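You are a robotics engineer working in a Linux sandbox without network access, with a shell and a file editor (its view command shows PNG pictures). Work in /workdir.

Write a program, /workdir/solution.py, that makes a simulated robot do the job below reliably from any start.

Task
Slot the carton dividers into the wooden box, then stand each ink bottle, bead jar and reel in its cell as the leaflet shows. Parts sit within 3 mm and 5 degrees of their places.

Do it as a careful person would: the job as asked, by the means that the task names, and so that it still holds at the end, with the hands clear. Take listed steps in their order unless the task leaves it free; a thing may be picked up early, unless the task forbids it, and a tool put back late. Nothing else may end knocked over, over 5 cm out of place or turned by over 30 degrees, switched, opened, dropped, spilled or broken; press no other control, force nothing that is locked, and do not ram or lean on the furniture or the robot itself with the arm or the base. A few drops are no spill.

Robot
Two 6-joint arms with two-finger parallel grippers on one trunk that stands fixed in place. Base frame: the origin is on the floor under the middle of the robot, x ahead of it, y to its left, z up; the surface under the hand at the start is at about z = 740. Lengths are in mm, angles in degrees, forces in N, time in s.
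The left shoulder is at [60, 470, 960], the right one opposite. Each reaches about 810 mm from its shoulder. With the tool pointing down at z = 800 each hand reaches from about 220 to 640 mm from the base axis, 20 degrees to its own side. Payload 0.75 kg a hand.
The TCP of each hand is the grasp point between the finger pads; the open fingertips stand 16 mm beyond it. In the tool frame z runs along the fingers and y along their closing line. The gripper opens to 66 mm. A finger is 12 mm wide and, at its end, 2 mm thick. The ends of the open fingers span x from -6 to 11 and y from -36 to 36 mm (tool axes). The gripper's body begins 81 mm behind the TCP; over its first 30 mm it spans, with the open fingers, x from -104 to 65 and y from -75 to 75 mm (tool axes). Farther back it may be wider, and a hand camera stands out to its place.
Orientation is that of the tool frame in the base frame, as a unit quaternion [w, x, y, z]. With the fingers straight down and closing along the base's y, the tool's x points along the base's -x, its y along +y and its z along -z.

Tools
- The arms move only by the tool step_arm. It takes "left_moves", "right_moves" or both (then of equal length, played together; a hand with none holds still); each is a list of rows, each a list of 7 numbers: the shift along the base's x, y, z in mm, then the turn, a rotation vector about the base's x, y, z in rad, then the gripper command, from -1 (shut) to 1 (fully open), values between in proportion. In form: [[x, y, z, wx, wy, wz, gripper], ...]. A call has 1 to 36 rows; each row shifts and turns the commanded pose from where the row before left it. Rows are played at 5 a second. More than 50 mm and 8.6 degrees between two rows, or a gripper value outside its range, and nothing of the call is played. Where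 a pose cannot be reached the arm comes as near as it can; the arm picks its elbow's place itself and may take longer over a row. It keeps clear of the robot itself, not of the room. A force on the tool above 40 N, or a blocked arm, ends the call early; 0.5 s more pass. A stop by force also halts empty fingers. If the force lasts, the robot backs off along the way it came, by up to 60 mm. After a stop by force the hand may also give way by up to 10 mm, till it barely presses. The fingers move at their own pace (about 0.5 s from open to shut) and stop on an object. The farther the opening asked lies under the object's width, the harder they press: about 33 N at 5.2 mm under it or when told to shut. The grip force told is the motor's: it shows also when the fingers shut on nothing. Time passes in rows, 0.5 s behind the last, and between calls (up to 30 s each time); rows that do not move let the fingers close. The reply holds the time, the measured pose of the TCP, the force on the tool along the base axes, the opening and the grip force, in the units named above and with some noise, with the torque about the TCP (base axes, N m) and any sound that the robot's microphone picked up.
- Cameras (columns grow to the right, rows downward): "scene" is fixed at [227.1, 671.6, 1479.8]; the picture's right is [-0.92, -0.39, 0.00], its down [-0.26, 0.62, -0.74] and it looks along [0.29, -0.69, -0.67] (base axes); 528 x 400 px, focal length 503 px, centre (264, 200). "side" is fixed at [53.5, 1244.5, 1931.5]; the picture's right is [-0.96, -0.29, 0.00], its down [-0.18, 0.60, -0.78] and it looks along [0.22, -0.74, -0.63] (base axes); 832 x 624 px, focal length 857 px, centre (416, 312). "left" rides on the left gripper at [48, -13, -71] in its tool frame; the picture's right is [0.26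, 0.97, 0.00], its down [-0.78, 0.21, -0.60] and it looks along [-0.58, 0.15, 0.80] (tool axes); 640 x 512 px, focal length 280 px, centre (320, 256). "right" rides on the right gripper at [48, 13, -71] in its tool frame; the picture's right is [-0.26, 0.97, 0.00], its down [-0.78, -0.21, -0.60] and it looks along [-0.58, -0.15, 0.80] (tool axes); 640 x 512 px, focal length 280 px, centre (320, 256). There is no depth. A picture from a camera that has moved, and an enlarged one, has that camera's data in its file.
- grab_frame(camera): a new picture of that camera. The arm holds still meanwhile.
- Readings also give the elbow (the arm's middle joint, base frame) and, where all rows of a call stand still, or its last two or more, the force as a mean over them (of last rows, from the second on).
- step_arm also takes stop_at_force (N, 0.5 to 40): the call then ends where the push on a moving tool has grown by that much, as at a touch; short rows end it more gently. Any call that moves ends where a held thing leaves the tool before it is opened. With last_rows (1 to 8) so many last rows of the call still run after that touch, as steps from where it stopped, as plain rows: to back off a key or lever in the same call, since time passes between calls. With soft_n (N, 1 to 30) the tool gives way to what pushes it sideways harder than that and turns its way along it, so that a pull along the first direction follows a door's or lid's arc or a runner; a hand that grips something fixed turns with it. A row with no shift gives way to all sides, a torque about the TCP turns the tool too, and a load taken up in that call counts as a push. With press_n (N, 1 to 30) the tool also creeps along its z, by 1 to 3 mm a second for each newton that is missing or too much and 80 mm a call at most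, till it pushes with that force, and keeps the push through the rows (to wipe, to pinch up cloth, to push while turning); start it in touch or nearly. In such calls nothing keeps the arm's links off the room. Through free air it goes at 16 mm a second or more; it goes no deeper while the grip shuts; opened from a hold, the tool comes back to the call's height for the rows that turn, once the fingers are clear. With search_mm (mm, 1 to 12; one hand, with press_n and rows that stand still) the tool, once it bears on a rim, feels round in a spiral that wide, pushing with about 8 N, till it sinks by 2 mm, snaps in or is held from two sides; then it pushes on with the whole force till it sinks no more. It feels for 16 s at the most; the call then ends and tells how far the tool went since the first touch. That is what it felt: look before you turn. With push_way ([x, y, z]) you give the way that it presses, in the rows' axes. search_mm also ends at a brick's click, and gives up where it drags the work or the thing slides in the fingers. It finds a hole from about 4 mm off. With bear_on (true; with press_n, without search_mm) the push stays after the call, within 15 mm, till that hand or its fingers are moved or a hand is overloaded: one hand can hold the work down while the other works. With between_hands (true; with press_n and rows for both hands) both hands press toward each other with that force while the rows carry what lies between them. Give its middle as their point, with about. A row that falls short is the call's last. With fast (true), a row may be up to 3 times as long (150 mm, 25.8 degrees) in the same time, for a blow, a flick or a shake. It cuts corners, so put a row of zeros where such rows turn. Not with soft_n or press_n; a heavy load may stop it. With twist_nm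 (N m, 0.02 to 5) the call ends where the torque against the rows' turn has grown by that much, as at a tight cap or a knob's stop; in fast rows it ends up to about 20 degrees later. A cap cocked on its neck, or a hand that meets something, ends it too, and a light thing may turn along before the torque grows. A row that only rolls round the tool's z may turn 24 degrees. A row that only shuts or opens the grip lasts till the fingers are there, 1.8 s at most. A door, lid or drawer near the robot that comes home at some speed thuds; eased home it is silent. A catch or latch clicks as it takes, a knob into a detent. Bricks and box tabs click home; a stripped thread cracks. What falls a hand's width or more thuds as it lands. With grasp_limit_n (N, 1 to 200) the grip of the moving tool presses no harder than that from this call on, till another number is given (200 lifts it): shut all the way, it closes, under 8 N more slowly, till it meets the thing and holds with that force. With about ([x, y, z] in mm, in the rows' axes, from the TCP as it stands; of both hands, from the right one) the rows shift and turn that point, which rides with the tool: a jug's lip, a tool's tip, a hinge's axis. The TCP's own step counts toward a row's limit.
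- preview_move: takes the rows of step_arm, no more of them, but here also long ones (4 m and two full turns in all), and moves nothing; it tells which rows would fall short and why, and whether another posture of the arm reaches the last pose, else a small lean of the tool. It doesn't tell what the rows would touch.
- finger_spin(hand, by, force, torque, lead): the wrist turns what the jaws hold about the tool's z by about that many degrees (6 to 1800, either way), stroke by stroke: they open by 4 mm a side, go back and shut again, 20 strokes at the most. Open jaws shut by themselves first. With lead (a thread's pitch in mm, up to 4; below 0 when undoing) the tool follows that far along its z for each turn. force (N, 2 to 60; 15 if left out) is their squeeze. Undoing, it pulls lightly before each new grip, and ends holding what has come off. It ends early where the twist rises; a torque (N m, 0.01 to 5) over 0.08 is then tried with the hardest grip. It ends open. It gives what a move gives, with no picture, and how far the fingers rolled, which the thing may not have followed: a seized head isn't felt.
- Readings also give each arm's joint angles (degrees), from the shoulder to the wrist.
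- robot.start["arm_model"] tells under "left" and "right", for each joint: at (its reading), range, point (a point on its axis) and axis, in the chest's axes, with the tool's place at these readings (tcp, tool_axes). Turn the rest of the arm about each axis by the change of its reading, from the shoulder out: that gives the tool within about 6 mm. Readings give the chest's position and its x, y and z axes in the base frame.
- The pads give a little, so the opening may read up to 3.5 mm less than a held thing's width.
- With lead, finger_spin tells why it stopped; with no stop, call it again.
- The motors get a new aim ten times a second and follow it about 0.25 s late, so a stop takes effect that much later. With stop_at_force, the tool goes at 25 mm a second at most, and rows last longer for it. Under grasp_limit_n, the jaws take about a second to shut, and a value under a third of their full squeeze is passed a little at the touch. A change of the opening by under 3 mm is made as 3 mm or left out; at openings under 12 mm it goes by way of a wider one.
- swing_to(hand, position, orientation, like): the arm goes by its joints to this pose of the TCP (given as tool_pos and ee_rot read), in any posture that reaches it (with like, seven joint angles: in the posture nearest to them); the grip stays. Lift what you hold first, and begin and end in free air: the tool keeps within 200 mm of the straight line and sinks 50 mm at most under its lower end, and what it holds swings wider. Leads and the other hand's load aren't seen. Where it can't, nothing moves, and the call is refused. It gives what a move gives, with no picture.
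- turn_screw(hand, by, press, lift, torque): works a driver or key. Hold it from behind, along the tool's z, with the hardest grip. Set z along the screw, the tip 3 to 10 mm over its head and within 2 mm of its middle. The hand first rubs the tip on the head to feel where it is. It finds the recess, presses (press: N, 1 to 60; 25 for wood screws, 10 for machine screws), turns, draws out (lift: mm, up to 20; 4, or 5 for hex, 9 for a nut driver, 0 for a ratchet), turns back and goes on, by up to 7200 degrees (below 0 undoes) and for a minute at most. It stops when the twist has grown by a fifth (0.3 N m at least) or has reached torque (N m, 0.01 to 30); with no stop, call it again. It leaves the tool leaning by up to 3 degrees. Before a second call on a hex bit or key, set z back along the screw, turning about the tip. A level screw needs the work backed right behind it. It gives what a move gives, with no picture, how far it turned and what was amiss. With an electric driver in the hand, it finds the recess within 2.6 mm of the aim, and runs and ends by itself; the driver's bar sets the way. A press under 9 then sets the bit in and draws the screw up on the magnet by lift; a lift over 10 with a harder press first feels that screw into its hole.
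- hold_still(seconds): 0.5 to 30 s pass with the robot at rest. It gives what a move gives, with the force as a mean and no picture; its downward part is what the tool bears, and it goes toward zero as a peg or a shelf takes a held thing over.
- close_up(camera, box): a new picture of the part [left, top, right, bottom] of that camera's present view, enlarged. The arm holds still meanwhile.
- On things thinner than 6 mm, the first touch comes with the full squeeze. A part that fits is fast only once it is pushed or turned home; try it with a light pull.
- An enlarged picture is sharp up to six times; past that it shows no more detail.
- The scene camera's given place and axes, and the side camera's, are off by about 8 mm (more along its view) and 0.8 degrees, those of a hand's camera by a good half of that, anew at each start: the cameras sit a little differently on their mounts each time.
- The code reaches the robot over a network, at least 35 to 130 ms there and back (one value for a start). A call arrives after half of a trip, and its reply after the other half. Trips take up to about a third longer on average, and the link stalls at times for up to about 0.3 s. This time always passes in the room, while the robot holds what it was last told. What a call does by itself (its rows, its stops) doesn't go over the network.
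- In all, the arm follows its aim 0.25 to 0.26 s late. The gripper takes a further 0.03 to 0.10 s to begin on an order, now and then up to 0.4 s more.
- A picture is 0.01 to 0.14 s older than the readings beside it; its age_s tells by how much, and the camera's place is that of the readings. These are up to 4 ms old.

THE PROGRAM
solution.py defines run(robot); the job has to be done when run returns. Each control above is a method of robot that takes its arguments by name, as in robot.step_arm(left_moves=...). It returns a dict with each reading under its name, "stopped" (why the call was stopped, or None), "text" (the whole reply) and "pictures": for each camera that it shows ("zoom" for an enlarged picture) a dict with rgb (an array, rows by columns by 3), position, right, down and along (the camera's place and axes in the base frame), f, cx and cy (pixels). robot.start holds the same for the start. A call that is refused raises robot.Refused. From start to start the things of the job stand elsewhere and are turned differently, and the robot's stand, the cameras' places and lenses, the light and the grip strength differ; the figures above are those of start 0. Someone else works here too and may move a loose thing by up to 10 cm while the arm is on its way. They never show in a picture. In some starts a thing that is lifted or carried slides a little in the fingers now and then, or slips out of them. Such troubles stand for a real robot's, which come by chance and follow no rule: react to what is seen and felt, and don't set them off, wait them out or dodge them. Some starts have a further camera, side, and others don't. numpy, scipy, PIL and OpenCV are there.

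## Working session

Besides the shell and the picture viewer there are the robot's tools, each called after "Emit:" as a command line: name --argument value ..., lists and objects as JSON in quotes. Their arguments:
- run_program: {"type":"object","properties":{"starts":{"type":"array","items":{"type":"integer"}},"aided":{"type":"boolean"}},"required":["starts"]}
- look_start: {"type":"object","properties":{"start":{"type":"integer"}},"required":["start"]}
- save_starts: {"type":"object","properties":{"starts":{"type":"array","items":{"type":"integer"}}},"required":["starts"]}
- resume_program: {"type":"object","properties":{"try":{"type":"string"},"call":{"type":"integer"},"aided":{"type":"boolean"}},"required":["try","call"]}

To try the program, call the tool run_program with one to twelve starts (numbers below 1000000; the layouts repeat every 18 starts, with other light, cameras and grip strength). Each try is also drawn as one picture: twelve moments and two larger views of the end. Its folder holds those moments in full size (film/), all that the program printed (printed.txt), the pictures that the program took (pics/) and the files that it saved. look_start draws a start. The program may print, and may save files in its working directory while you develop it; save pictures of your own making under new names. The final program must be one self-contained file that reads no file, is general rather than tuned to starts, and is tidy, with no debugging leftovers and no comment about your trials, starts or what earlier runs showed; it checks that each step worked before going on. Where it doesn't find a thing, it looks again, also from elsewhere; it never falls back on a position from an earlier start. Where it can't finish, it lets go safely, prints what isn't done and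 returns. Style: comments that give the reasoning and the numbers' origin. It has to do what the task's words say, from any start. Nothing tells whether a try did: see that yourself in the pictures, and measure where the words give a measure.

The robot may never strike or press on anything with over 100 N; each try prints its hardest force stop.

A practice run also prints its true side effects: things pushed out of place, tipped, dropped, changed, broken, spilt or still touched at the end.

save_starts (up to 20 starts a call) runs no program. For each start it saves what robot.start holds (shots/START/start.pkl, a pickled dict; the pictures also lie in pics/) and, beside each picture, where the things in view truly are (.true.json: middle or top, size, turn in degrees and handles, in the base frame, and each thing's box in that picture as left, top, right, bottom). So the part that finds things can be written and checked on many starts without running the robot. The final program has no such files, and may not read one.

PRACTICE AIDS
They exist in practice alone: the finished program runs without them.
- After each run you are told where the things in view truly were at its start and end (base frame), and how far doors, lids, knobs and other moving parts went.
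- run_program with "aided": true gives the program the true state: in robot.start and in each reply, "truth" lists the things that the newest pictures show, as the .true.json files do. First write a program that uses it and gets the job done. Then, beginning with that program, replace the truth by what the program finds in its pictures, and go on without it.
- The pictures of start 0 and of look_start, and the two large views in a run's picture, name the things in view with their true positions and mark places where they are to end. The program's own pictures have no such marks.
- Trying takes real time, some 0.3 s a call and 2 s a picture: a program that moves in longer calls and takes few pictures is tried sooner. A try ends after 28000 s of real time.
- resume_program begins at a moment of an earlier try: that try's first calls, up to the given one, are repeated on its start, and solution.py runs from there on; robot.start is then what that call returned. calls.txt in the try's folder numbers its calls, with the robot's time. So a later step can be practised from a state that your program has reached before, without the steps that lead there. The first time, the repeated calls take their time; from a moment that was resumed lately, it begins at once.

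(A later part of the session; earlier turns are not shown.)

```bash
cd /workdir; cat src/05_find.py; cat build.py ed.py pr.sh
```

```text
# ---------------------------------------------------------------- finding the things

# Median colours under the light of MAT_COLOUR.
COLOURS = {"red": (130, 32, 23), "yellow": (214, 157, 43), "green": (46, 85, 42), "blue": (43, 56, 108),
           "pink": (212, 145, 164), "teal": (58, 106, 96), "purple": (110, 70, 116), "orange": (175, 92, 37),
           "white": (190, 169, 151), "brown": (95, 57, 38), "grey": (115, 105, 99), "black": (57, 50, 48),
           "long divider": (42, 62, 55), "short divider": (120, 87, 33), "wood": (225, 180, 125), "wall": (160, 58, 48)}
TOP_LEVELS = {"white": 5.52, "grey": 5.08, "black": 4.22}
SHADES = np.array([[1, 0, 1 / 3], [-1, 1, 1 / 3], [0, -1, 1 / 3]], np.float32)     # to two tints and a level


def colour_match(log, colour, light):
    """From 0 to 1. Shade changes the level much, sheen the saturation, but neither changes the hue."""
    plain = np.log(np.array(COLOURS[colour]) + 8)
    burnt = np.minimum(plain + 0.3, np.log(255 + 8) - light)        # its lit side in an overexposed picture
    seen, gap = (log - np.float32(light)) @ SHADES, np.inf
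    for own in np.float32([plain, burnt] if (burnt < plain + 0.25).any() else [plain]) @ SHADES:
        d, strength = seen - own, norm(own[:2])
        hue = unit(own[:2] + 1e-6)
        gap = np.minimum(gap, ((d[..., 0] * hue[0] + d[..., 1] * hue[1]) / (0.04 + 0.27 * strength)) ** 2
                         + ((d[..., 0] * hue[1] - d[..., 1] * hue[0]) / (0.04 + 0.07 * strength)) ** 2
                         + (d[..., 2] / 0.36) ** 2)
    return np.clip(1.4 - gap / 8, 0, 1)


def tipped(heading, tilt=90):
    """Axes of an item that is tipped over by so many degrees, with its top toward the heading."""
    return rot_z(heading * DEG) @ rot_y(tilt * DEG)


def end_for_end(item):
    return item.pose @ Pose(Z * item.height, rot_x(np.pi))


def lid_is_at_foot(scene, jar, view):
    """Beads show in a jar up to its plain lid. Tells whether a picture from the side has them at the supposed top."""
    if not jar.name.endswith("jar") or abs(unit(view.pose.p - jar.centre) @ jar.pose.R[:, 2]) > 0.8:
        return False
    toward = unit(jar.pose.local(view.pose.p) * [1, 1, 0]) * jar.radius
    band = np.array([rot_z(a * DEG) @ toward + Z * z for a in range(-50, 51, 4) for z in np.arange(3.5, 10, 0.8)])
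    speckle, amounts = norm(view.smooth - blur(view.smooth, 3)), []
    for pose in (jar.pose, end_for_end(jar) @ Pose(R=rot_z(-2 * np.arctan2(toward[1], toward[0])))):
        uv = view.px(pose(band))
        use = view.shows(uv) & scene.in_sight(jar)(view, pose(band))
        amounts.append(np.median(sample(speckle, uv[use])) if use.sum() > 40 else np.nan)
    say("  speckle", np.array(amounts) * 10)  #DEV
    return amounts[1] > 1.5 * amounts[0]


def fit_at_rest(scene, thing, pose, views, mm, reaches, rise=1e-3):
    """Refine the pose of a resting thing. Its height and tilt are only open if it leans. Gives the pose and the fit."""
    centre, hinge = Pose(pose(thing.middle), pose.R), unit(np.cross(Z, pose.R[:, 2]))
    leans = 0.02 < abs(pose.R[2, 2]) < 0.995

    def placed(x):
        return centre.nudged(np.r_[0, 0, 0, x[4] * hinge]).nudged(np.r_[x[:3], x[3] * Z]) @ Pose(-thing.middle)
    spread = [mm, mm, mm if leans else rise, mm / thing.size, mm / thing.size if leans else 1e-5]
    fit = fit_edges(lambda x, view: outline_at(thing, placed(x), view), spread, views, reaches, scene.in_sight(thing))
    return placed(fit.x), fit


def shade_fits(scene, item, pose, views):
    """White, grey and black differ by level alone. That is told best where the item is lit as the mat is."""
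    if item.colour not in TOP_LEVELS:
        return True
    if pose.R[2, 2] > 0.5:
        points = pose(ring(12) * 8 + Z * item.height)
    else:
        points = pose(np.outer(np.linspace(6, item.height - 6, 12), Z)) + Z * (item.radius - 1)
    gaps = np.zeros(len(TOP_LEVELS))
    for view in views:
        uv = view.px(points)
        use = view.shows(uv) & scene.in_sight(item)(view, points)
        if use.sum() > 5:
            expected = np.minimum(np.array(list(TOP_LEVELS.values())) + view.light.mean(), np.log(255))
            gaps += (expected - np.median(sample(view.log, uv[use]).mean(1))) ** 2 * max(unit(view.pose.p - points[0])[2] - 0.2, 0)
    return gaps[list(TOP_LEVELS).index(item.colour)] <= gaps.min()


def rim_score(item, pose, views, mm, shifts=np.zeros((1, 3)), in_sight=None):
    """For the pose under each shift: the share of its outline with its colour inside and another outside."""
    total, shown, centre = np.zeros(len(shifts)), 5.0, pose(item.middle)
    for view in views:
        weight = np.clip(2 - norm(centre - view.pose.p) / 320, 0, 1)
        if weight > 0 and view.inside(view.px(centre), -60):
            points, ways, facing = outline_at(item, pose, view, False)
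            points, out = points[facing], unit(np.cross(ways, view.pose.p - points))[facing]
            weight = weight * in_sight(view, points) if in_sight else weight
            out *= mm * np.sign(dot(points - centre, out))[:, None]
            within, outside = view.px(np.stack([points - out, points + out])[:, None] + shifts[:, None])
            use, colour = view.shows(within) * view.shows(outside) * weight, sample(view.smooth, within)
            step = np.clip((norm(colour - sample(view.smooth, outside)) - 0.05) / 0.25, 0, 1)
            total, shown = total + dot(use * step, colour_match(colour, item.colour, view.light)), shown + use.sum(1)
    return total / shown


class Finder:
    """Searches located pictures. Colours, laid on a chart of the table, tell where; outlines decide."""

    CELL = 2.5

    def __init__(self, scene, views):
        self.scene, self.views, self.layers, self.near_edges = scene, views, {}, {}
        self.steps = {view: blur(norm(view.smooth - blur(view.smooth, 2.5)), 9) for view in views}
        x, y = np.meshgrid(np.arange(-330, 270, self.CELL), np.arange(-540, 540, self.CELL), indexing="ij")
        self.places = scene.mat(np.stack([x, y, 0 * x], -1))
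        self.places[..., 2] = scene.ground(self.places)

    def layer(self, height):
        """For each picture: where the chart's places at that height are in it, and how much it counts there."""
        if height not in self.layers:
            points = self.places + Z * height
            self.layers[height] = [(uv, view.shows(uv) * np.clip(2 - norm(points - view.pose.p) / 320, 0, 1))
                                   for view in self.views for uv in [view.px(points).astype(np.float32)]]
        return self.layers[height]

    def chart(self, height, judge):
        total, weights = np.zeros(self.places.shape[:2], np.float32), 0.1
        for (uv, weight), view in zip(self.layer(height), self.views):
            total[weight > 0] += judge(view, uv[weight > 0]) * weight[weight > 0]
            weights = weights + weight
        return np.float32(total / weights)

    def colour_chart(self, colour, height):
        return self.chart(height, lambda view, uv: colour_match(sample(view.smooth, uv), colour, view.light))

    def best_match(self, patterns, yaws):
        """Lay patterns (chart, points, weight) on their charts: the best score and yaw at each place."""
        best, best_yaw, half = np.full(self.places.shape[:2], -9.0), np.zeros(self.places.shape[:2]), 56
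        for yaw in yaws:
            score = 0
            for chart, points, weight in patterns:
                kernel = np.zeros((2 * half + 1, 2 * half + 1), np.float32)
                np.add.at(kernel, tuple(np.round(points @ rot_z(yaw).T / self.CELL + half).astype(int).T[:2]), weight / len(points))
                score = score + cv2.filter2D(chart, -1, kernel, borderType=cv2.BORDER_CONSTANT)
            best_yaw[score > best] = yaw
            best = np.maximum(best, score)
        return best, best_yaw

    def peaks(self, score, yaw, count, least):
        for _ in range(count):
            at = np.unravel_index(score.argmax(), score.shape)
            if score[at] > least:
                yield Pose(self.places[at], self.scene.mat.R @ rot_z(yaw[at]))
            score = np.where(norm(self.places - self.places[at]) < 20, -9, score)

    def box(self):
        box, (x, y) = self.scene.box, (BOX_OUTER + BOX_INNER) / 2
        front = along_lines([((-x, -y, 0), (-x, y, 0))], 4)[0]
        others = along_lines([((x, -y, 0), (x, y, 0)), ((-x, y, 0), (x, y, 0)), ((-x, -y, 0), (x, -y, 0))], 4)[0]
        paler = self.chart(RIM, lambda view, uv: (sample(view.smooth, uv) - view.light - MAT_COLOUR)[:, 0] > 0.2)
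        wood = self.colour_chart("wood", RIM) * paler
        patterns = [(self.colour_chart("wall", RIM), front, 1.0),
                    (wood, np.r_[others, others * 1.1], np.repeat([2.0, -2.0], len(others)))]
        for pose in self.peaks(*self.best_match(patterns, np.arange(-180, 180, 3) * DEG), 3, 0.5):
            pose, fit = fit_at_rest(self.scene, box, pose, self.views, 3, (4, 3, 2))
            if fit.share > 0.6 and fit.hits > 150:
                self.scene.move_box(pose)
                box.home = box.home if box.home and norm(box.home.p - pose.p) < 10 else pose
                return

    def dividers(self, wanted):
        for name in {d.name for d in wanted}:
            left = [d for d in wanted if d.name == name]
            half = left[0].half
            line = np.outer(np.arange(-half - 14, half + 15, 2), X)
            chart = (self.colour_chart(name, 10) + self.colour_chart(name, 19)) * (self.scene.off_mat(self.places) < 0)
            weight = np.r_[np.where(np.abs(line[:, 0]) < half, 1.5, -1.5), np.full(2 * len(line), -0.4)]
            match = self.best_match([(chart, np.r_[line, line + 9 * Y, line - 9 * Y], weight)], np.arange(-180, 0, 2) * DEG)
            for pose in self.peaks(*match, 20, 0.2):
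                if left and self.scene.distance(pose([left[0].middle]))[0] > 3:
                    # The two edges of its top are easily mistaken for each other, hence several starts.
                    pose = fit_at_rest(self.scene, left[0], pose, self.views, 3, (6, 3))[0]
                    pose, fit = max((fit_at_rest(self.scene, left[0], pose @ Pose(y * Y), self.views, 2, (2, 2))
                                     for y in (-CARD, 0, CARD)), key=lambda found: found[1].hits)
                    if fit.share > 0.6 and fit.hits > 40 and fit.spread[:2].max() < 1:
                        left.pop().pose = pose

    def likely(self, item, height):
        """The chart's cells over which there is, at that height, a free ball of the item's colour with edges near it."""
        if height not in self.near_edges:       # even surfaces give steps of 0.01
            self.near_edges[height] = self.chart(height, lambda view, uv: sample(self.steps[view], uv) > 0.016) > 0.4
        chart = blur(self.colour_chart(item.colour, height), 2.5) * self.near_edges[height]
        likely = chart > max(0.3, 0.6 * chart.max())
        likely[likely] = self.scene.distance(self.places[likely] + height * Z, item) > 10
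        return likely

    def best_pose(self, item, likely, attitudes, lifts=(0,), mm=2.5):
        """Try the attitudes, so far off the ground, on the likely cells, tile by tile; then refine the best few."""
        cells, found = np.argwhere(likely), []
        cells = cells[(cells % 2).all(1)] if len(attitudes) > 1 else cells
        tiles = cells[:, 0] // 16 * 1000 + cells[:, 1] // 16
        for tile in np.unique(tiles):
            places = self.places[tuple(cells[tiles == tile].T)]
            shifts = np.concatenate([places - places.mean(0) + lift * Z for lift in lifts])
            for R in attitudes:
                pose = Pose(places.mean(0) - R @ item.middle * [1, 1, 0] - (item.hull @ R[2]).min() * Z, R)
                score = rim_score(item, pose, self.views, mm, shifts)
                found.append((score.max(), pose.shifted(shifts[score.argmax()])))
        return max([(0, None)] + [self.judged(item, pose, mm) for score, pose in sorted(found, key=lambda f: -f[0])[:4] if score > 0.3],
                   key=lambda f: f[0])

    def judged(self, item, pose, mm):
        scene = self.scene
        pose, fit = fit_at_rest(scene, item, pose, self.views, 3, (10, 6, 6, 3, 2) if mm > 3 else (6, 3, 2))
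        if scene.distance(pose([item.middle]), item)[0] < 12 or not shade_fits(scene, item, pose, self.views):
            return 0, pose
        # A match means less if it cuts 5 mm into another thing, or lies among the leaflet's and the rags' many edges.
        core = np.concatenate([ring(8) * (r - 8) + Z * z for r, low, high, _, _ in item.drums
                               for z in np.arange(8, item.height - 7, 5) if low <= z < high])
        x, y, _ = scene.mat.local(pose(item.middle))
        doubtful = scene.distance(pose(core), item).min() < 3 or abs(y) > RAGS or (x > EASEL[0] and abs(y) < EASEL[1])
        rim = rim_score(item, pose, self.views, 1.5, in_sight=scene.in_sight(item))[0]
        return (fit.hits / (fit.shown + 8) + rim) / 2 - 0.14 * doubtful, pose

    def item(self, item, enough):
        scene, turn = self.scene, 360 if item.kind == "bottle" else 180     # the others' ends look alike from afar
        likely = self.likely(item, 16)
        found = [self.best_pose(item, likely, [np.eye(3)])]
        if found[0][0] < 0.75:
            found.append(self.best_pose(item, likely, [tipped(heading) for heading in range(0, turn, 15)]))
        if found[-1][0] < 0.75 and item.last_pose and scene.box.pose:
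            # Having fallen on the box, it may lean in a cell or on a wall, or lie on top.
            likely = self.likely(item, 28) | self.likely(item, 50)
            likely &= (np.abs(scene.box.pose.local(self.places)[..., :2]) < BOX_OUTER + 25).all(-1)
            attitudes = [tipped(heading, tilt) for tilt in range(0, turn // 2 + 1, 20)
                         for heading in np.arange(0, 360, 20 / max(np.sin(tilt * DEG), 0.01))]
            score, pose = self.best_pose(item, likely, attitudes, (0, 11, CARD_HEIGHT, 35, 50), 4)
            found.append((score - 0.06, pose))      # so much more freedom always fits a little better
        score, pose = max(found, key=lambda f: f[0])
        item.score, item.scores = score, [f[0] for f in found]  #DEV
        if score > enough:
            item.pose = pose
            foot, top = scene.off_mat(pose([0 * Z, item.height * Z]))
            if turn == 180 and abs(pose.R[2, 2]) < 0.02 and top < foot - 1:
                item.pose = end_for_end(item)       # the best guess is that it has toppled off the mat

    def all_lost(self, enough):
        lost = self.scene.lost()
        if self.scene.box in lost:
            self.box()
        self.dividers([thing for thing in lost if isinstance(thing, Divider)])
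        for thing in lost:      # the reels, whose colours tell least, come last
            if isinstance(thing, Item):
                self.item(thing, enough)


import sys,glob
final='--final' in sys.argv; extra=[a for a in sys.argv[1:] if a!='--final']
F=sorted(glob.glob('/workdir/src/[0-9]*.py')); F=[F[1],F[0]]+F[2:]+extra
t=''.join(open(f).read() for f in F)
if final: t=''.join(l for l in t.splitlines(True) if not l.rstrip().endswith('#DEV')).rstrip()+'\n'
compile(t,'s','exec'); open('/workdir/solution.py','w').write(t); print(len(t.splitlines()),'lines')
def sub(f,*pairs):
    import glob
    p=glob.glob(f'/workdir/src/{f}*')[0] if f[0].isdigit() else f; t=open(p).read()
    for a,b in zip(pairs[::2],pairs[1::2]):
        if isinstance(a,tuple): i=t.index(a[0]); j=t.index(a[1],i+1) if a[1] else len(t); t=t[:i]+b+t[j:]
        else:
            assert t.count(a)==1,(t.count(a),a); t=t.replace(a,b)
    open(p,'w').write(t)
cat $1/printed.txt | grep -v '^ *$' | sed 's/\([0-9]\.[0-9][0-9]\)[0-9]\{8,\}/\1/g; s/ \[["'"'"']stopped.*//' | cut -c1-190
```

```bash
cd /workdir; cat src/07_hands.py src/08_job.py
```

```text
# ---------------------------------------------------------------- looking, moving, taking and letting go

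ALONG_PADS = np.array([1, 0, 1, 0, 1, 0])       # the shifts and the turn by which a held thing can slide


class Hands:
    """Both arms in the scene."""

    def __init__(self, robot, scene):
        self.robot, self.scene = robot, scene
        self.arms = left, right = [Arm(robot, "left"), Arm(robot, "right")]
        left.partner, right.partner = right, left

    def nearest(self, point):
        return sorted(self.arms, key=lambda arm: norm(point - arm.errors[12:] - arm.chain.shoulder))

    # -- looking

    def look(self, arm):
        """A picture from the hand, located by the mat's grid or, failing that, by the box."""
        view, practice = arm.picture(), len(arm.samples)
        expected = view.pose  #DEV
        self.carry_along()
        # How far the arm's model may be off shrinks as it learns from more postures.
        mm, rad = (16, 0.05) if practice == 0 else (5, 0.02) if practice < 4 else (3, 0.01)
        info = locate_view(view, self.scene.mat, self.cover(view), mm, rad)
        if info is not None:
            arm.light = view.light
        elif practice >= 4 and self.scene.box.pose:
            info = self.locate_by_box(view)
        if info is not None:
            view.pose = arm.learn(view.pose, info)
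        by = "-" if info is None else "grid" if view.light is arm.light else "box"  #DEV
        view.light, view.located = arm.light, info is not None
        arm.view = view
        self.hide_other_hand(arm, view)
        self.carry_along()
        noteview(self, arm, view, by=by, moved=view.pose.minus(expected))  #DEV
        return view

    def zoom(self, arm, thing):
        """An enlarged picture. The arm creeps a little as it stands, so the grid is used again where it shows."""
        view = arm.close_up(thing.pose(thing.hull))
        self.hide_other_hand(arm, view)
        expected, info = view.pose, GridFit(view, self.scene.mat, self.cover(view)).refine()
        view.pose = expected if info is None else arm.blend(expected, view.pose, info)
        noteview(self, arm, view, zoom=True)  #DEV
        return view

    def cover(self, view):
        mask = view.hidden.copy()
        for thing in self.scene.things():
            view.paint(mask, thing.pose(thing.hull))
        return mask

    def hide_other_hand(self, arm, view):
        other = arm.partner
        for points in [corners(*block) for block in BODY] + [on_finger(FINGER_HULL, s, other.opening) for s in (-1, 1)]:
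            view.paint(view.hidden, other.pose(points))

    def carry_along(self):
        for arm in self.arms:
            if arm.held:
                arm.held.pose = arm.pose @ arm.hold

    def locate_by_box(self, view):
        box = self.scene.box
        fit = fit_edges(lambda x, v: outline_at(box, v.pose @ v.pose.nudged(x).inv() @ box.pose, v),
                        [1.0] * 3 + [0.004] * 3, [view], (4, 2, 2), self.scene.in_sight(box))
        if fit.hits < 30 or fit.share < 0.6:
            return None
        view.pose = view.pose.nudged(fit.x)
        return fit.info

    def look_at(self, arm, target, distance, tilt=20, turn=0, beside=False):
        """Go where the target shows well, and look. Beside the other arm, that one must stay where it is."""
        for tool in viewpoints(self.scene, arm, target, distance, tilt, turn)[:25]:
            if not beside or self.arms_gap(arm, self.route(arm, tool)) > 25:
                self.travel(arm, tool, None if arm.held else OPEN)
                return self.look(arm)
        return None

    # -- moving

    def lowest(self, arm, pose):
        """How far down the hand reaches, with what it holds, even if that has swivelled a little."""
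        points = [BODY_POINTS, finger_points(OPEN)]
        if arm.held:
            points += [arm.hold_after(arm.slid + [0, 0, 0, 0, a * DEG, 0])(arm.held.hull) for a in (-12, 12)]
        return pose(np.concatenate(points))[:, 2].min()

    def raised(self, arm, pose, height=CRUISE):
        return pose.shifted(Z * max(0, height - self.lowest(arm, pose)))

    def route(self, arm, goal):
        """Joint readings for the way straight up, across by the joints, and down to the goal or to cruise height."""
        for height in CRUISE + np.array([0, 20, 45, 80]):
            up = []
            if self.lowest(arm, arm.pose) < height - 5:
                up = arm.straight(arm.pose, arm.q, self.raised(arm, arm.pose, height), 18)
                up += up[-1:]       # the arm trails its aim by a row, and would cut the corner
            over = self.raised(arm, goal, height)
            across = arm.between(up[-1] if up else arm.q, arm.joints(over), 40, 7.5 * DEG)
            if all(self.lowest(arm, arm.true_pose(q)) > CRUISE - 6 and plate_cost(arm, q) < np.inf for q in across):
                break
        return up + across + (arm.straight(over, across[-1], self.raised(arm, goal), 18) if height > CRUISE else [])

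    def arms_gap(self, arm, path):
        others = arm_balls(arm.partner, arm.partner.q)
        return min(gap_between(arm_balls(arm, q), others) for q in path)

    def travel(self, arm, goal, opening=None):
        """To the goal, or to cruise height over it. The fingers go to the opening once they are clear."""
        path = self.route(arm, goal)
        if self.arms_gap(arm, path + [arm.joints(goal)]) < 25:
            self.park(arm.partner)
        self.check(arm, arm.follow(path, opening=opening))

    def park(self, arm):
        """Draw the hand back toward its own shoulder, which is always away from the other arm."""
        out = unit((arm.pose.p - arm.chain.shoulder) * [1, 1, 0])
        heading = np.clip(np.arctan2(out[1], out[0]), -20 * DEG, 20 * DEG)
        rest = Pose(arm.chain.shoulder + rot_z(heading) @ [330, 0, 20], tool_axes(heading, 0))
        self.check(arm, arm.follow(self.route(arm, rest)))

    def check(self, arm, stopped):
        self.carry_along()
        if arm.held and not self.has_it(arm):
            raise Failed(f"the {arm.held.name} slipped out of the {arm.hand} hand")
        if stopped:
            raise Failed(f"the {arm.hand} arm was stopped: {stopped}")

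    def has_it(self, arm):
        """A divider keeps the fingers 1.1 mm apart."""
        return arm.opening > arm.empty + 0.5

    def move(self, arm, goal, mm=12.0):
        self.check(arm, arm.line(goal, mm))

    def settle(self, arm, goal, within, point, tries):
        """Correct until that point of the tool is within six limits. After so many tries, a little more will do."""
        for n in range(2 * tries):
            if np.all(np.abs(arm.miss(goal, point)) < within + limits(1, 3, 1) * (n >= tries)):
                return
            self.check(arm, arm.nudge(goal, within, point))
            note("settle", arm, miss=arm.miss(goal, point), n=n, tries=tries)  #DEV
        arm.aim_known = False
        raise Failed(f"the {arm.hand} hand does not get to its place")

    def rise(self, arm):
        """Straight up to cruise height; slowly while the fingers, or what they hold, are still among things."""
        low = arm.pose.shifted(10 * Z)
        path = arm.straight(arm.pose, arm.q, low, 3.5)
        self.check(arm, arm.follow(path + arm.straight(low, path[-1], self.raised(arm, low), 14)))

    # -- measuring

    def refit(self, thing, views, mm=2.5):
        """Correct a resting thing's pose from near pictures. Gives None if they don't show its place."""
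        scale = max(view.f / norm(thing.centre - view.pose.p) for view in views)
        pose, fit = fit_at_rest(self.scene, thing, thing.pose, views, mm, (max(3, 1.5 * mm * scale), 4, 2, 2),
                                  0.02 if thing is self.scene.box else 0.3 if views[0].located else 1.0)
        say("  refit", thing.name, views[0].located, pose(thing.middle) - thing.centre, fit.share, fit.shown)  #DEV
        if fit.share < 0.45 or fit.hits < 10:
            return None if fit.shown < 20 else False
        if thing is self.scene.box:
            self.scene.move_box(pose)
        thing.pose = pose
        return True

    def confirm(self, thing, views, mm=2.5):
        if self.refit(thing, views, mm) is False and not self.refit(thing, views, 2.5 * mm):
            thing.lose()
            raise Failed(f"the {thing.name} is not where it was")

    def confirm_neighbours(self, thing, view):
        """One of them that has been moved might now stand where the hand is about to go."""
        for item in self.scene.items:
            if item is not thing and item.pose and norm(item.centre - thing.centre) < 170 and view.located:
                fit = fit_at_rest(self.scene, item, item.pose, [view], 2.5, (6, 3, 2))[1]
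                if fit.shown > 30 and fit.share < 0.3:
                    item.lose()
                    raise Failed(f"the {item.name} is not where it was")

    def measure_hold(self, arm, views):
        """Correct the held thing's pose in the tool. It may have slid along the pads or swivelled between them."""
        thing, tool = arm.held, arm.pose

        def fitted(start, spread):
            fit = fit_edges(lambda x, view: outline_at(thing, tool @ arm.hold_after(start + x), view), spread, views,
                            (8, 4, 2, 2), self.scene.in_sight(thing))
            colour = rim_score(thing, tool @ arm.hold_after(start + fit.x), views, 1.5)[0]
            return fit.hits / (fit.shown + 4) + colour / 4, start + fit.x
        best = fitted(arm.slid * ALONG_PADS, thing.PLAY)
        first = best[0]  #DEV
        if best[0] < 0.8:
            slides = np.array(list(itertools.product(np.arange(-12, 13, 1.5), [0], np.arange(-9, 16, 1.5))))
            guesses = []
            for swivel in np.arange(-60 * DEG, 60 * DEG, 2 / thing.size):
                score = rim_score(thing, tool @ arm.hold_after(np.r_[0, 0, 0, Y * swivel]), views, 2.5, slides @ tool.R.T)
                guesses.append((score.max(), np.r_[slides[score.argmax()], Y * swivel]))
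            others = [fitted(guess, 2 * thing.PLAY) for _, guess in sorted(guesses, key=lambda g: -g[0])[:4]]
            # Seen edge on, many poses look alike: the farther one is from the last, the better it has to fit.
            stayed = arm.hold_after(best[1])(thing.hull)
            best = max([best] + others, key=lambda found: found[0] - np.interp(
                norm(arm.hold_after(found[1])(thing.hull) - stayed).max(), [0, 1, 14], [0, 0.06, 0.25]))
        say("  hold", thing.name, first, best[0], best[1][:3], best[1][3:] / DEG, "opening", arm.opening)  #DEV
        if best[0] > 0.55:
            arm.slid = best[1]
            self.carry_along()
        return best[0] > 0.55

    def watch(self, arm, target, normal=None):
        """Bring the other hand where it sees from the side what this one holds, if need be along a normal."""
        watcher, points = arm.partner, arm.held.pose(arm.held.skin)
        points, toward, turn = np.r_[points, points + target - arm.held.centre], target - watcher.chain.shoulder, 0
        if normal is not None:
            normal = normal * np.sign(normal @ toward)
            turn = 0.8 * wrap(np.arctan2(normal[1], normal[0]) - np.arctan2(toward[1], toward[0])) / DEG * watcher.sign

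        def serves(view):
            sight = (target - view.pose.p) * [1, 1, 0]
            return (view.located and 130 < norm(sight) < 330 and view.shows(view.px(points)).mean() > 0.7
                    and (normal is None or unit(sight) @ normal > 0.85))
        for distance, tilt in ((270, 52), (320, 52), (250, 42), (380, 45)):
            if watcher.view and serves(watcher.view):
                return
            self.look_at(watcher, (target + arm.held.centre) / 2, distance, tilt, turn, beside=True)
        if not watcher.view:
            raise Failed(f"there is no room to watch the {arm.held.name}")

    def inspect(self, arm):
        """Measure the box and the held thing from both hands at one moment."""
        views = [self.zoom(arm.partner, arm.held), self.look(arm)]
        self.confirm(self.scene.box, views, 1.2)
        seen = self.measure_hold(arm, views)
        if seen and arm.held.pose.p[2] > CRUISE - 15 and lid_is_at_foot(self.scene, arm.held, views[0]):
            arm.gripped = arm.gripped @ arm.held.pose.inv() @ end_for_end(arm.held)
            self.carry_along()
        return seen

    # -- taking and letting go

    def grip(self, arm, thing, grasp):
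        """Centre the open fingers on the thing and shut them."""
        self.settle(arm, thing.pose @ grasp.tool, limits(0.8, 1.8, 1.2), PAD, 5)
        say("  at grasp", arm.miss(thing.pose @ grasp.tool, PAD) * [1, 1, 1, 57.3, 57.3, 57.3])  #DEV
        hold, opening = arm.pose.inv() @ thing.pose, arm.grip
        arm.set_grip(grasp.width + 4, grasp.width + 1, 0)
        say("  shut", grasp.width, arm.opening, arm.squeeze)  #DEV
        # The pads give, so the opening reads up to 3.5 mm under a thing's width.
        if not (self.has_it(arm) and grasp.width - 5 < arm.opening < grasp.width + 2.5):
            arm.set_grip(opening)
            thing.lose()
            raise Failed(f"the {arm.hand} hand missed the {thing.name}")
        pinched = hold(hold.local(PAD) * ([1, 0, 1] if isinstance(thing, Divider) else Z))
        arm.held, arm.width = thing, grasp.width
        arm.gripped, arm.slid = hold.shifted(-Y * pinched[1]), np.zeros(6)      # the fingers push it to their middle

    def take(self, thing, hop):
        arm, grasp = hop.arm, hop.grasp
        thing.pose, mm = hop.start, 0.7 if isinstance(thing, Divider) else 2.5
        self.travel(arm, thing.pose @ grasp.tool, OPEN)
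        view = self.look(arm)
        self.confirm(thing, [view], mm)
        self.confirm_neighbours(thing, view)
        if abs(thing.pose.R[2, 2]) < 0.5 and lid_is_at_foot(self.scene, thing, view):
            thing.pose = end_for_end(thing)
            raise Failed(f"the {thing.name} lies the other way round")
        over = self.raised(arm, thing.pose @ grasp.tool, CRUISE - 12)
        self.check(arm, arm.line(over, opening=grasp.width + 2 * hop.gape))
        self.settle(arm, over, limits(hop.gape / 4, 4, 1.5), PAD, 4)
        self.move(arm, (thing.pose @ grasp.tool).shifted(2 * Z), 9)
        self.confirm(thing, [self.look(arm)], mm)
        self.grip(arm, thing, grasp)
        self.rise(arm)

    def let_go(self, arm):
        self.carry_along()
        arm.held = None
        arm.set_grip(arm.opening, arm.opening + 3, arm.width + 2 * LET_GO)


# ---------------------------------------------------------------- putting the parts in

GOOD = 1.9      # of the 3 mm that are allowed, the rest is left for the error of measuring


class Placer(Hands):
    """The ways in which a hop ends. Each begins with the part in the hand."""

    def as_planned(self, hop):
        """Whether the part still sits in the fingers about as the plan has it."""
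        hold, planned = hop.arm.hold, hop.grasp.tool
        return norm(hold.local(PAD) - planned(PAD)) < 4 and hold.R[:, 2] @ planned.R[2] > np.cos(6 * DEG)

    def hand_over(self, divider, hop):
        giver, taker = hop.arm, hop.arm.partner
        self.travel(giver, hop.end @ giver.hold.inv())
        self.watch(giver, divider.centre)
        if not self.inspect(giver):
            raise Failed("the divider can't be made out in the hand")
        if not self.as_planned(hop):
            return
        onward = plan_taking_over(self.scene, taker, divider, divider.pose, giver.pose)
        if not onward:
            raise Failed("the other hand can't get at the divider")
        giver.gripped = giver.gripped @ divider.pose.inv() @ onward.start
        # The open fingers straddle the divider's plane, so within that plane they can't hit it.
        goal = onward.start @ onward.grasp.tool
        back = -divider.pose.R[:, 0] * np.sign(divider.pose.R[1, 0] * taker.sign)
        waiting = goal.shifted(70 * back + 35 * Z)
        if self.arms_gap(taker, self.route(taker, waiting)) < 15:
            self.park(taker)
        self.check(taker, taker.follow(self.route(taker, waiting), opening=40))
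        self.look(taker)
        self.move(taker, goal.shifted(22 * Z))
        self.move(taker, goal, 6)
        self.look(giver)
        self.measure_hold(giver, [self.look(taker)])
        self.check(giver, None)
        self.check(taker, taker.set_grip(28, CARD + 2 * GAPE))
        self.grip(taker, divider, onward.grasp)
        self.let_go(giver)
        giver.set_grip(30)
        self.move(giver, giver.pose.shifted(30 * Z - 50 * back))
        self.park(giver)
        self.check(taker, None)

    def slot_in(self, divider, hop):
        """The grooves leave only 1 mm lengthwise. So one end goes in first, and is drawn up against its wall."""
        arm, box = hop.arm, self.scene.box
        seat, corner = box.pose.inv() @ hop.end, -divider.half * X

        def tool(inward, over_rim, other_end_higher=0):
            R = rot_y(-other_end_higher / (2 * divider.half))
            return box.pose @ seat @ Pose(corner + [inward, 0, CARD_HEIGHT + over_rim] - R @ corner, R) @ arm.hold.inv()

        def heights():
            """Of the two ends over the floor."""
            if not self.inspect(arm):
                raise Failed("the divider can't be made out in the hand")
            ends = (box.pose @ seat).local(divider.pose([corner, -corner]))
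            say("  ends", ends - [corner, -corner], arm.force)  #DEV
            return ends[:, 2]

        def lower(mm, *goals):
            self.check(arm, arm.through([tool(*goal) for goal in goals], mm))
            return heights()
        self.travel(arm, tool(0, 0))
        self.watch(arm, box.pose(seat.p + RIM * Z), hop.end.R[:, 1])
        heights()
        if not self.as_planned(hop):
            return
        for attempt in range(4):
            draw = -1.5 - attempt * 0.7
            lower(8, (1.5, 12, 16))
            self.move(arm, tool(1.5, 5, 16), 4)
            self.settle(arm, tool(1.5, 5, 16), limits(0.9, 2.5, 0.8, 0.4), arm.hold(corner / 2), 5)
            if (lower(3, (1.5, -8, 16))[0] < CARD_HEIGHT - 3
                    and lower(2, (draw, -8, 16), (draw, -8, 8), (draw, -9, 0)).max() < CARD_HEIGHT - 3
                    and any(lower(3, (0, -CARD_HEIGHT + short)).max() < 4 for short in (1, -1))):
                break
            self.move(arm, arm.pose.shifted(Z * max(2, MAT_Z + RIM + 6 - divider.pose(divider.hull)[:, 2].min())), 4)
        else:
            raise Failed("the divider does not go into its grooves")
        if all(self.scene.error(other) < IN_CELL for other in self.scene.dividers):
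            self.return_box(arm, seat)
        self.let_go(arm)
        divider.pose = box.pose @ seat
        self.rise(arm)
        views = [self.zoom(arm.partner, box), self.look(arm)]
        self.confirm(box, views, 1.2)
        self.measure_seat(divider, views)

    def return_box(self, arm, seat):
        """Slotting in draws the loose box along by a few mm. The last divider serves as a handle to put it back."""
        box = self.scene.box
        for _ in range(6):
            if norm(box.home(box.hull) - box.pose(box.hull)).max() > 1:
                play = np.clip(box.home(seat.p) - box.pose(seat.p), -0.4, 0.4)      # of the divider in its grooves
                goal = (box.home @ seat @ arm.hold.inv()).shifted(play + 0.7 * Z)
                self.check(arm, arm.nudge(goal, limits(0.3, 1.2, 0.6, 0.15), arm.hold.p))
                self.inspect(arm)
                say("  box off", box.pose.minus(box.home) * [1, 1, 1, 0, 0, 57.3], arm.miss(goal, arm.hold.p) * [1, 1, 1, 57.3, 57.3, 57.3])  #DEV

    def measure_seat(self, divider, views):
        """The grooves leave a divider nothing but to stand too high, at one end or both."""
        def fitted(height):
            fit = fit_edges(lambda x, view: outline_at(divider, seat @ Pose(Z * height).nudged(x), view),
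                            [0.3, 0.3, 2, 0.01, 0.02, 0.002], views, (6, 3, 2), self.scene.in_sight(divider))
            return fit.share - 0.02 * height, fit.shown, seat @ Pose(Z * height).nudged(fit.x)
        seat = self.scene.box.pose @ divider.home
        share, shown, pose = max(map(fitted, (0, 2.5, 5)), key=lambda found: found[0])
        say("  seat", share, shown, seat.local(pose([-divider.half * X, divider.half * X])))  #DEV
        if share > 0.4:
            divider.pose = pose
        elif shown > 30:
            divider.lose()

    def carrying_to(self, hop, end, height):
        """The tool's pose for the item at that height over its end pose, as it now sits in the fingers."""
        planned, hold = (end @ hop.grasp.tool).R, hop.arm.hold
        R = rot(turn_between(planned @ hold.R[:, 2], end.R[:, 2])) @ planned
        return Pose(end.p + Z * height - R @ hold.p, R)

    def set_down(self, thing, hop):
        arm = hop.arm
        self.travel(arm, self.carrying_to(hop, hop.end, 0))
        self.measure_hold(arm, [self.look(arm)])
        if not self.as_planned(hop):
            return
        self.move(arm, self.carrying_to(hop, hop.end, 10), 10)
        self.measure_hold(arm, [self.look(arm)])
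        self.check(arm, arm.through([self.carrying_to(hop, hop.end, -1)], 3))
        self.let_go(arm)
        thing.pose = hop.end
        self.rise(arm)
        self.confirm(thing, [self.look(arm)])

    def lay_down(self, arm):
        """The last resort: lower the thing onto a free spot, however it sits in the fingers."""
        thing, scene = arm.held, self.scene
        for place, lean in itertools.product(resting_places(scene, thing), (0, 20, 40)):
            spot, toward = place.pose.p, place.pose.p - arm.chain.shoulder
            R = tool_axes(np.arctan2(toward[1], toward[0]), lean * DEG)
            tool = self.raised(arm, Pose(spot - R @ arm.hold(thing.middle), R), spot[2] + 2)
            if (np.isfinite(posture_cost(arm, tool) + room_cost(scene, arm, tool, arm.width + 2 * LET_GO, thing))
                    and scene.distance((tool @ arm.hold)(thing.skin), thing).min() > 8):
                self.travel(arm, tool)
                self.check(arm, arm.through([tool], 5))
                self.let_go(arm)
                thing.lose()
                self.rise(arm)
                return

    def stand_in_cell(self, item, hop):
        arm, box = hop.arm, self.scene.box

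        def tool(height):
            return self.carrying_to(hop, Pose(box.pose(item.home.p), hop.end.R), height)
        self.travel(arm, tool(0))
        self.watch(arm, box.pose(60 * Z))
        self.inspect(arm)
        if not self.as_planned(hop):
            return
        self.move(arm, tool(CARD_HEIGHT + 9), 10)
        self.inspect(arm)
        if not self.as_planned(hop):
            return
        self.settle(arm, tool(CARD_HEIGHT + 9), limits(1.5, 4, 1.5), arm.hold.p, 4)
        self.check(arm, arm.through([tool(5)], 6))
        self.inspect(arm)
        if norm(item.pose.p - box.pose(item.home.p)) > 13:
            raise Failed(f"the {item.name} does not go into its cell")
        for last_try in (False, False, True):
            self.move(arm, tool(0.5), 2)
            self.settle(arm, tool(0.5), limits(0.6, 1.5, 1.2), arm.hold.p, 4)
            say("  down", arm.miss(tool(0), arm.hold.p) * [1, 1, 1, 57.3, 57.3, 57.3], arm.force)  #DEV
            grasp = Grasp(Pose(box.pose(item.home.p), hop.end.R).inv() @ tool(0), arm.width)
            self.let_go(arm)
            item.pose = Pose(box.pose(item.home.p), hop.end.R)
            views = [self.zoom(arm.partner, item), self.look(arm)]
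            self.confirm(box, views, 1.2)
            self.confirm(item, views, 1.5)
            say("  placed", box.pose.local(item.pose.p) - item.home.p)  #DEV
            if self.scene.error(item) < GOOD - 0.3 or last_try:
                break
            self.grip(arm, item, grasp)
            self.move(arm, tool(3), 2)
        self.rise(arm)
```

```bash
cd /workdir; cat lib.py; cat exp/t26.py; cat exp/t22.py; cat exp/inject.py; ls runs | tail -30
```

```text
import sys,glob; sys.path.insert(0,'/workdir')
from dev import *
for _f in sorted(glob.glob('/workdir/src/[0-9]*.py')): exec(compile(open(_f).read(),_f,'exec'))
OFF={0:0,1:50,2:100,3:0,4:0,5:-50,6:0,7:0,8:0,9:0,10:100,11:-50,12:0,13:100,14:50,15:0,16:-100,17:0}
def true_mat(s): return Pose([544.7,-15.25+OFF[s%18],749.])
def draw(view,pts,col=(0,255,0),im=None,k=2):
    if im is None: im=cv2.resize(view.rgb,None,fx=k,fy=k,interpolation=cv2.INTER_CUBIC)
    for u in view.px(pts):
        if np.abs(u).max()<1e4: cv2.circle(im,tuple(np.round(((u+.5)*k-.5)*16).astype(int).tolist()),12,col,-1,cv2.LINE_AA,4)
    return im
def vrect(v,*a): return rect(v.rgb,v.pose.p,v.pose.R,v.f,*(v.centre+.5),*a)
def loadlog(run): return pickle.load(open(run+'/log.pkl','rb'))
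def picfiles(run): return [f for f in sorted(glob.glob(f'{run}/pics/*.png'),key=lambda f:int(f.split('/')[-1].split('_')[0])) if '/000_' not in f]
def loadview(run,n,L=None,true=False):
    l=[l for l in (L or loadlog(run)) if l['kind']=='view' and l['n']==n][0]
    v=View(loadpic(picfiles(run)[n-1])); v.pose=Pose(*l['mount']); v.opening=l['opening']; Arm.hide_fingers(v,v)
    v.pose=Pose(*l['cam']); v.light=l['light']; v.located=l['located']; v.l=l; v.mat=Pose(*l['mat'])
    if true: T=true_mat(int(run.split('start')[-1])); v.pose=T@v.mat.inv()@v.pose; v.mat=T
    return v
def last(s): return sorted(glob.glob(f'runs/*_start{s}'))[-1]
def truth0(s):
    T={}
    for f in glob.glob(f'shots/{s%18}/pics/*.true.json')+glob.glob(f'shots/{s%18}/*.true.json'):
        j=json.load(open(f)); j=j if isinstance(j,list) else j['things']
        for t in j:
            if 'divider' not in t['name']: T[t['name'].split()[0]]=t
    B={17:(323,-245,766),1:(345,-257,766),2:(398.7,-204.4,775),3:(377,-373,766),11:(337.5,-307.4,766),13:(348,-185,756),14:(352,-298,756),16:(285,-391,766),4:(440,-237,775),6:(461,-353,775)}
    if s%18 in B: c=B[s%18]; T['black']=dict(centre=np.array(c,float),tilt=90*(c[2]==756),yaw=90)
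    return T
def allviews(run,true=True,zoom=False):
    L=loadlog(run); return [loadview(run,l['n'],L,true) for l in L if l['kind']=='view' and (zoom or not l.get('zoom'))]
def true_scene(s):
    S=Scene(true_mat(s)); T=truth0(s)
    for it in S.items:
        if it.colour in T:
            t=T[it.colour]; R=np.eye(3) if t['tilt']<30 else rot_z(t['yaw']*DEG+np.pi/2)@rot_y(np.pi/2)
            if R[2,2]<.5 and R[:,2]@((t['centre']-S.mat.p)*[1,1,0])<0: R=rot_z(np.pi)@R
            it.pose=Pose(t['centre']-R@it.middle,R)
    return S
SURV=[17,19,20,21,22,24,29,31,32,34]
class FakeRobot:
    def __init__(s,n): s.start=pickle.load(open(f'shots/{n%18}/start.pkl','rb'))
def full_scene(s):
    S=true_scene(s); S.box.pose=Pose([525,-15+OFF[s%18],749])
    for d,x in zip(S.dividers,(565,605,445,485,525)): d.pose=Pose([x,245+OFF[s%18],749],rot_z(-np.pi/2)); S.racks.append(Rack(d.pose))
    return S,Hands(FakeRobot(s),S).arms
def scene_of(v):
    S=Scene(v.mat)
    for t,p in zip([S.box]+S.dividers+S.items,v.l['things']): t.pose=p and Pose(*p)
    return S
def overlay(run,ns,cols=2,w=900,names=None,crop=None):
    from mont import mont
    L=loadlog(run); ims=[]
    for n in ns:
        v=loadview(run,n,L); S=scene_of(v); im=None
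        for t in S.things():
            if names is None or any(k in t.name for k in names):
                p,_,f=outline_at(t,t.pose,v); f=f&S.in_sight(t)(v,p)&v.shows(v.px(p)); im=draw(v,p[f],im=im,k=3)
        if im is None: im=draw(v,np.zeros((0,3)),k=3)
        if crop: im=np.ascontiguousarray(im[crop[1]*3:crop[3]*3,crop[0]*3:crop[2]*3])
        cv2.putText(im,'%d %s %s'%(n,v.l['hand'],v.l.get('by')),(5,40),0,1.3,(255,255,0),2); ims.append(im)
    mont('pics/m.png',ims,cols,w)
def plays(run,t0,t1):
    np.set_printoptions(precision=1,suppress=True,linewidth=220)
    for l in loadlog(run):
        if l['kind']=='play' and t0<l['t']<t1: print('%.0f'%l['t'],l['hand'][0],l['rows'],Pose(l['p'],l['R'])(PAD),'o',l['opening'],'F',l['force'].round(),'q',(l['q']/DEG).round(),'off',(l['q']-l['aim'])/DEG,'trim',l['trim'][:3]/DEG)
from lib import *
import time
# plans for the askew items of run 016 (others in box: none / earlier ones in order)
for s in map(int,sys.argv[1:]):
    run=f'runs/016_start{s}'; L=loadlog(run); T=[l for l in L if l['kind']=='truth']; known={}
    for l in T[3::4]:
        V=[loadview(run,n,L,True) for n in range(l['n']-3,l['n']+1)]; S=scene_of(V[-1]); W=true_mat(s)@Pose(*V[-1].l['mat']).inv()
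        for t in S.things(): t.pose=W@t.pose
        for it in S.items:
            if it.name in known: it.pose=known[it.name]
        it=[i for i in S.items if i.name==l['name']][0]; it.last_pose=Pose()
        Finder(S,V).item(it,.6); known[it.name]=it.pose
        if not it.pose: print("NOT FOUND",it.name,it.scores); continue
        job=Job(FakeRobot(s),S); n=job.order.index(it); o=[]
        for sup in ({i:None for i in S.items if i.name in known and i is not it},):
          with S.supposing(sup):
           for early in ({}, {e:S.box.pose@e.home for e in job.order[:n] if norm(S.box.pose(e.home.p)-it.centre)>38}):
            with S.supposing({**early,it:it.pose}):
                for k in range(4):
                    m,h=job.plan(it,True); o.append(('' if m is it else m.colour+' ')+hopstr(h))
                    if not h or h.last: break
                    m.pose=h.end
                o.append('|')
        print(s,it.name,'%.2f'%it.score,round(np.arccos(it.pose.R[2,2])/DEG),*o,flush=True)
from lib import *
import time
for s in map(int,sys.argv[2:]):
    run=f'runs/016_start{s}'; L=loadlog(run); T=[l for l in L if l['kind']=='truth']; known={}
    for l in T[3::4]:
        V=[loadview(run,n,L) for n in range(l['n']-3,l['n']+1)]; S=scene_of(V[-1]); W=true_mat(s)@S.mat.inv()
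        for it in S.items:
            if it.name in known: it.pose=known[it.name]
        it=[i for i in S.items if i.name==l['name']][0]; it.last_pose=Pose()
        t=[t for t in l['truth'] if t['name'].startswith(it.colour)][0]
        t0=time.time(); F=Finder(S,[V[int(c)] for c in sys.argv[1] if V[int(c)].located]); F.item(it,0.1); known[it.name]=it.pose
        print(s,l['n'],it.name,np.round(it.scores,2),'tilt',t['tilt'],it.pose and round(np.arccos(it.pose.R[2,2])/DEG),it.pose and (W(it.centre)-t['centre']).round(1),'%.0fs'%(time.time()-t0),flush=True)


_play = Arm.play
_st = dict(rng=None, n=0, done=set())
def play(self, aims, grips):
    if _st["rng"] is None: _st["rng"] = np.random.default_rng(int(abs(self.robot.start["pictures"]["scene"]["rgb"][:50].sum())))
    rng = _st["rng"]
    if isinstance(self.held, Item) and len(aims) > 6 and self.pose.p[2] > CRUISE and _st["n"] < 4 and self.held.name not in _st["done"] and max(grips) < 1 \
            and norm(self.chain.forward(aims[-1]).p[:2] - self.chain.forward(self.q).p[:2]) > 40 and rng.random() < 0.33:
        _st["n"] += 1; _st["done"].add(self.held.name)
        k = int(rng.integers(max(0, len(aims) - 6), len(aims))); aims = list(aims) + [aims[-1]] * 7
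        grips = [0] * k + [self.width + 9] * 3 + [0] * (len(aims) - k - 3); say("INJECT", self.held.name, len(aims) - 7 - k)
    return _play(self, aims, grips)
Arm.play = play
015_start65
015_start66
015_start69
015_start71
015_start74
015_start78
015_start82
015_start85
016_start0
016_start18
016_start36
016_start54
016_start59
016_start61
016_start62
016_start63
016_start66
016_start69
017_start0
017_start19
017_start20
017_start21
017_start22
017_start24
017_start29
017_start31
017_start34
017_start61
017_start66
017_start78
```

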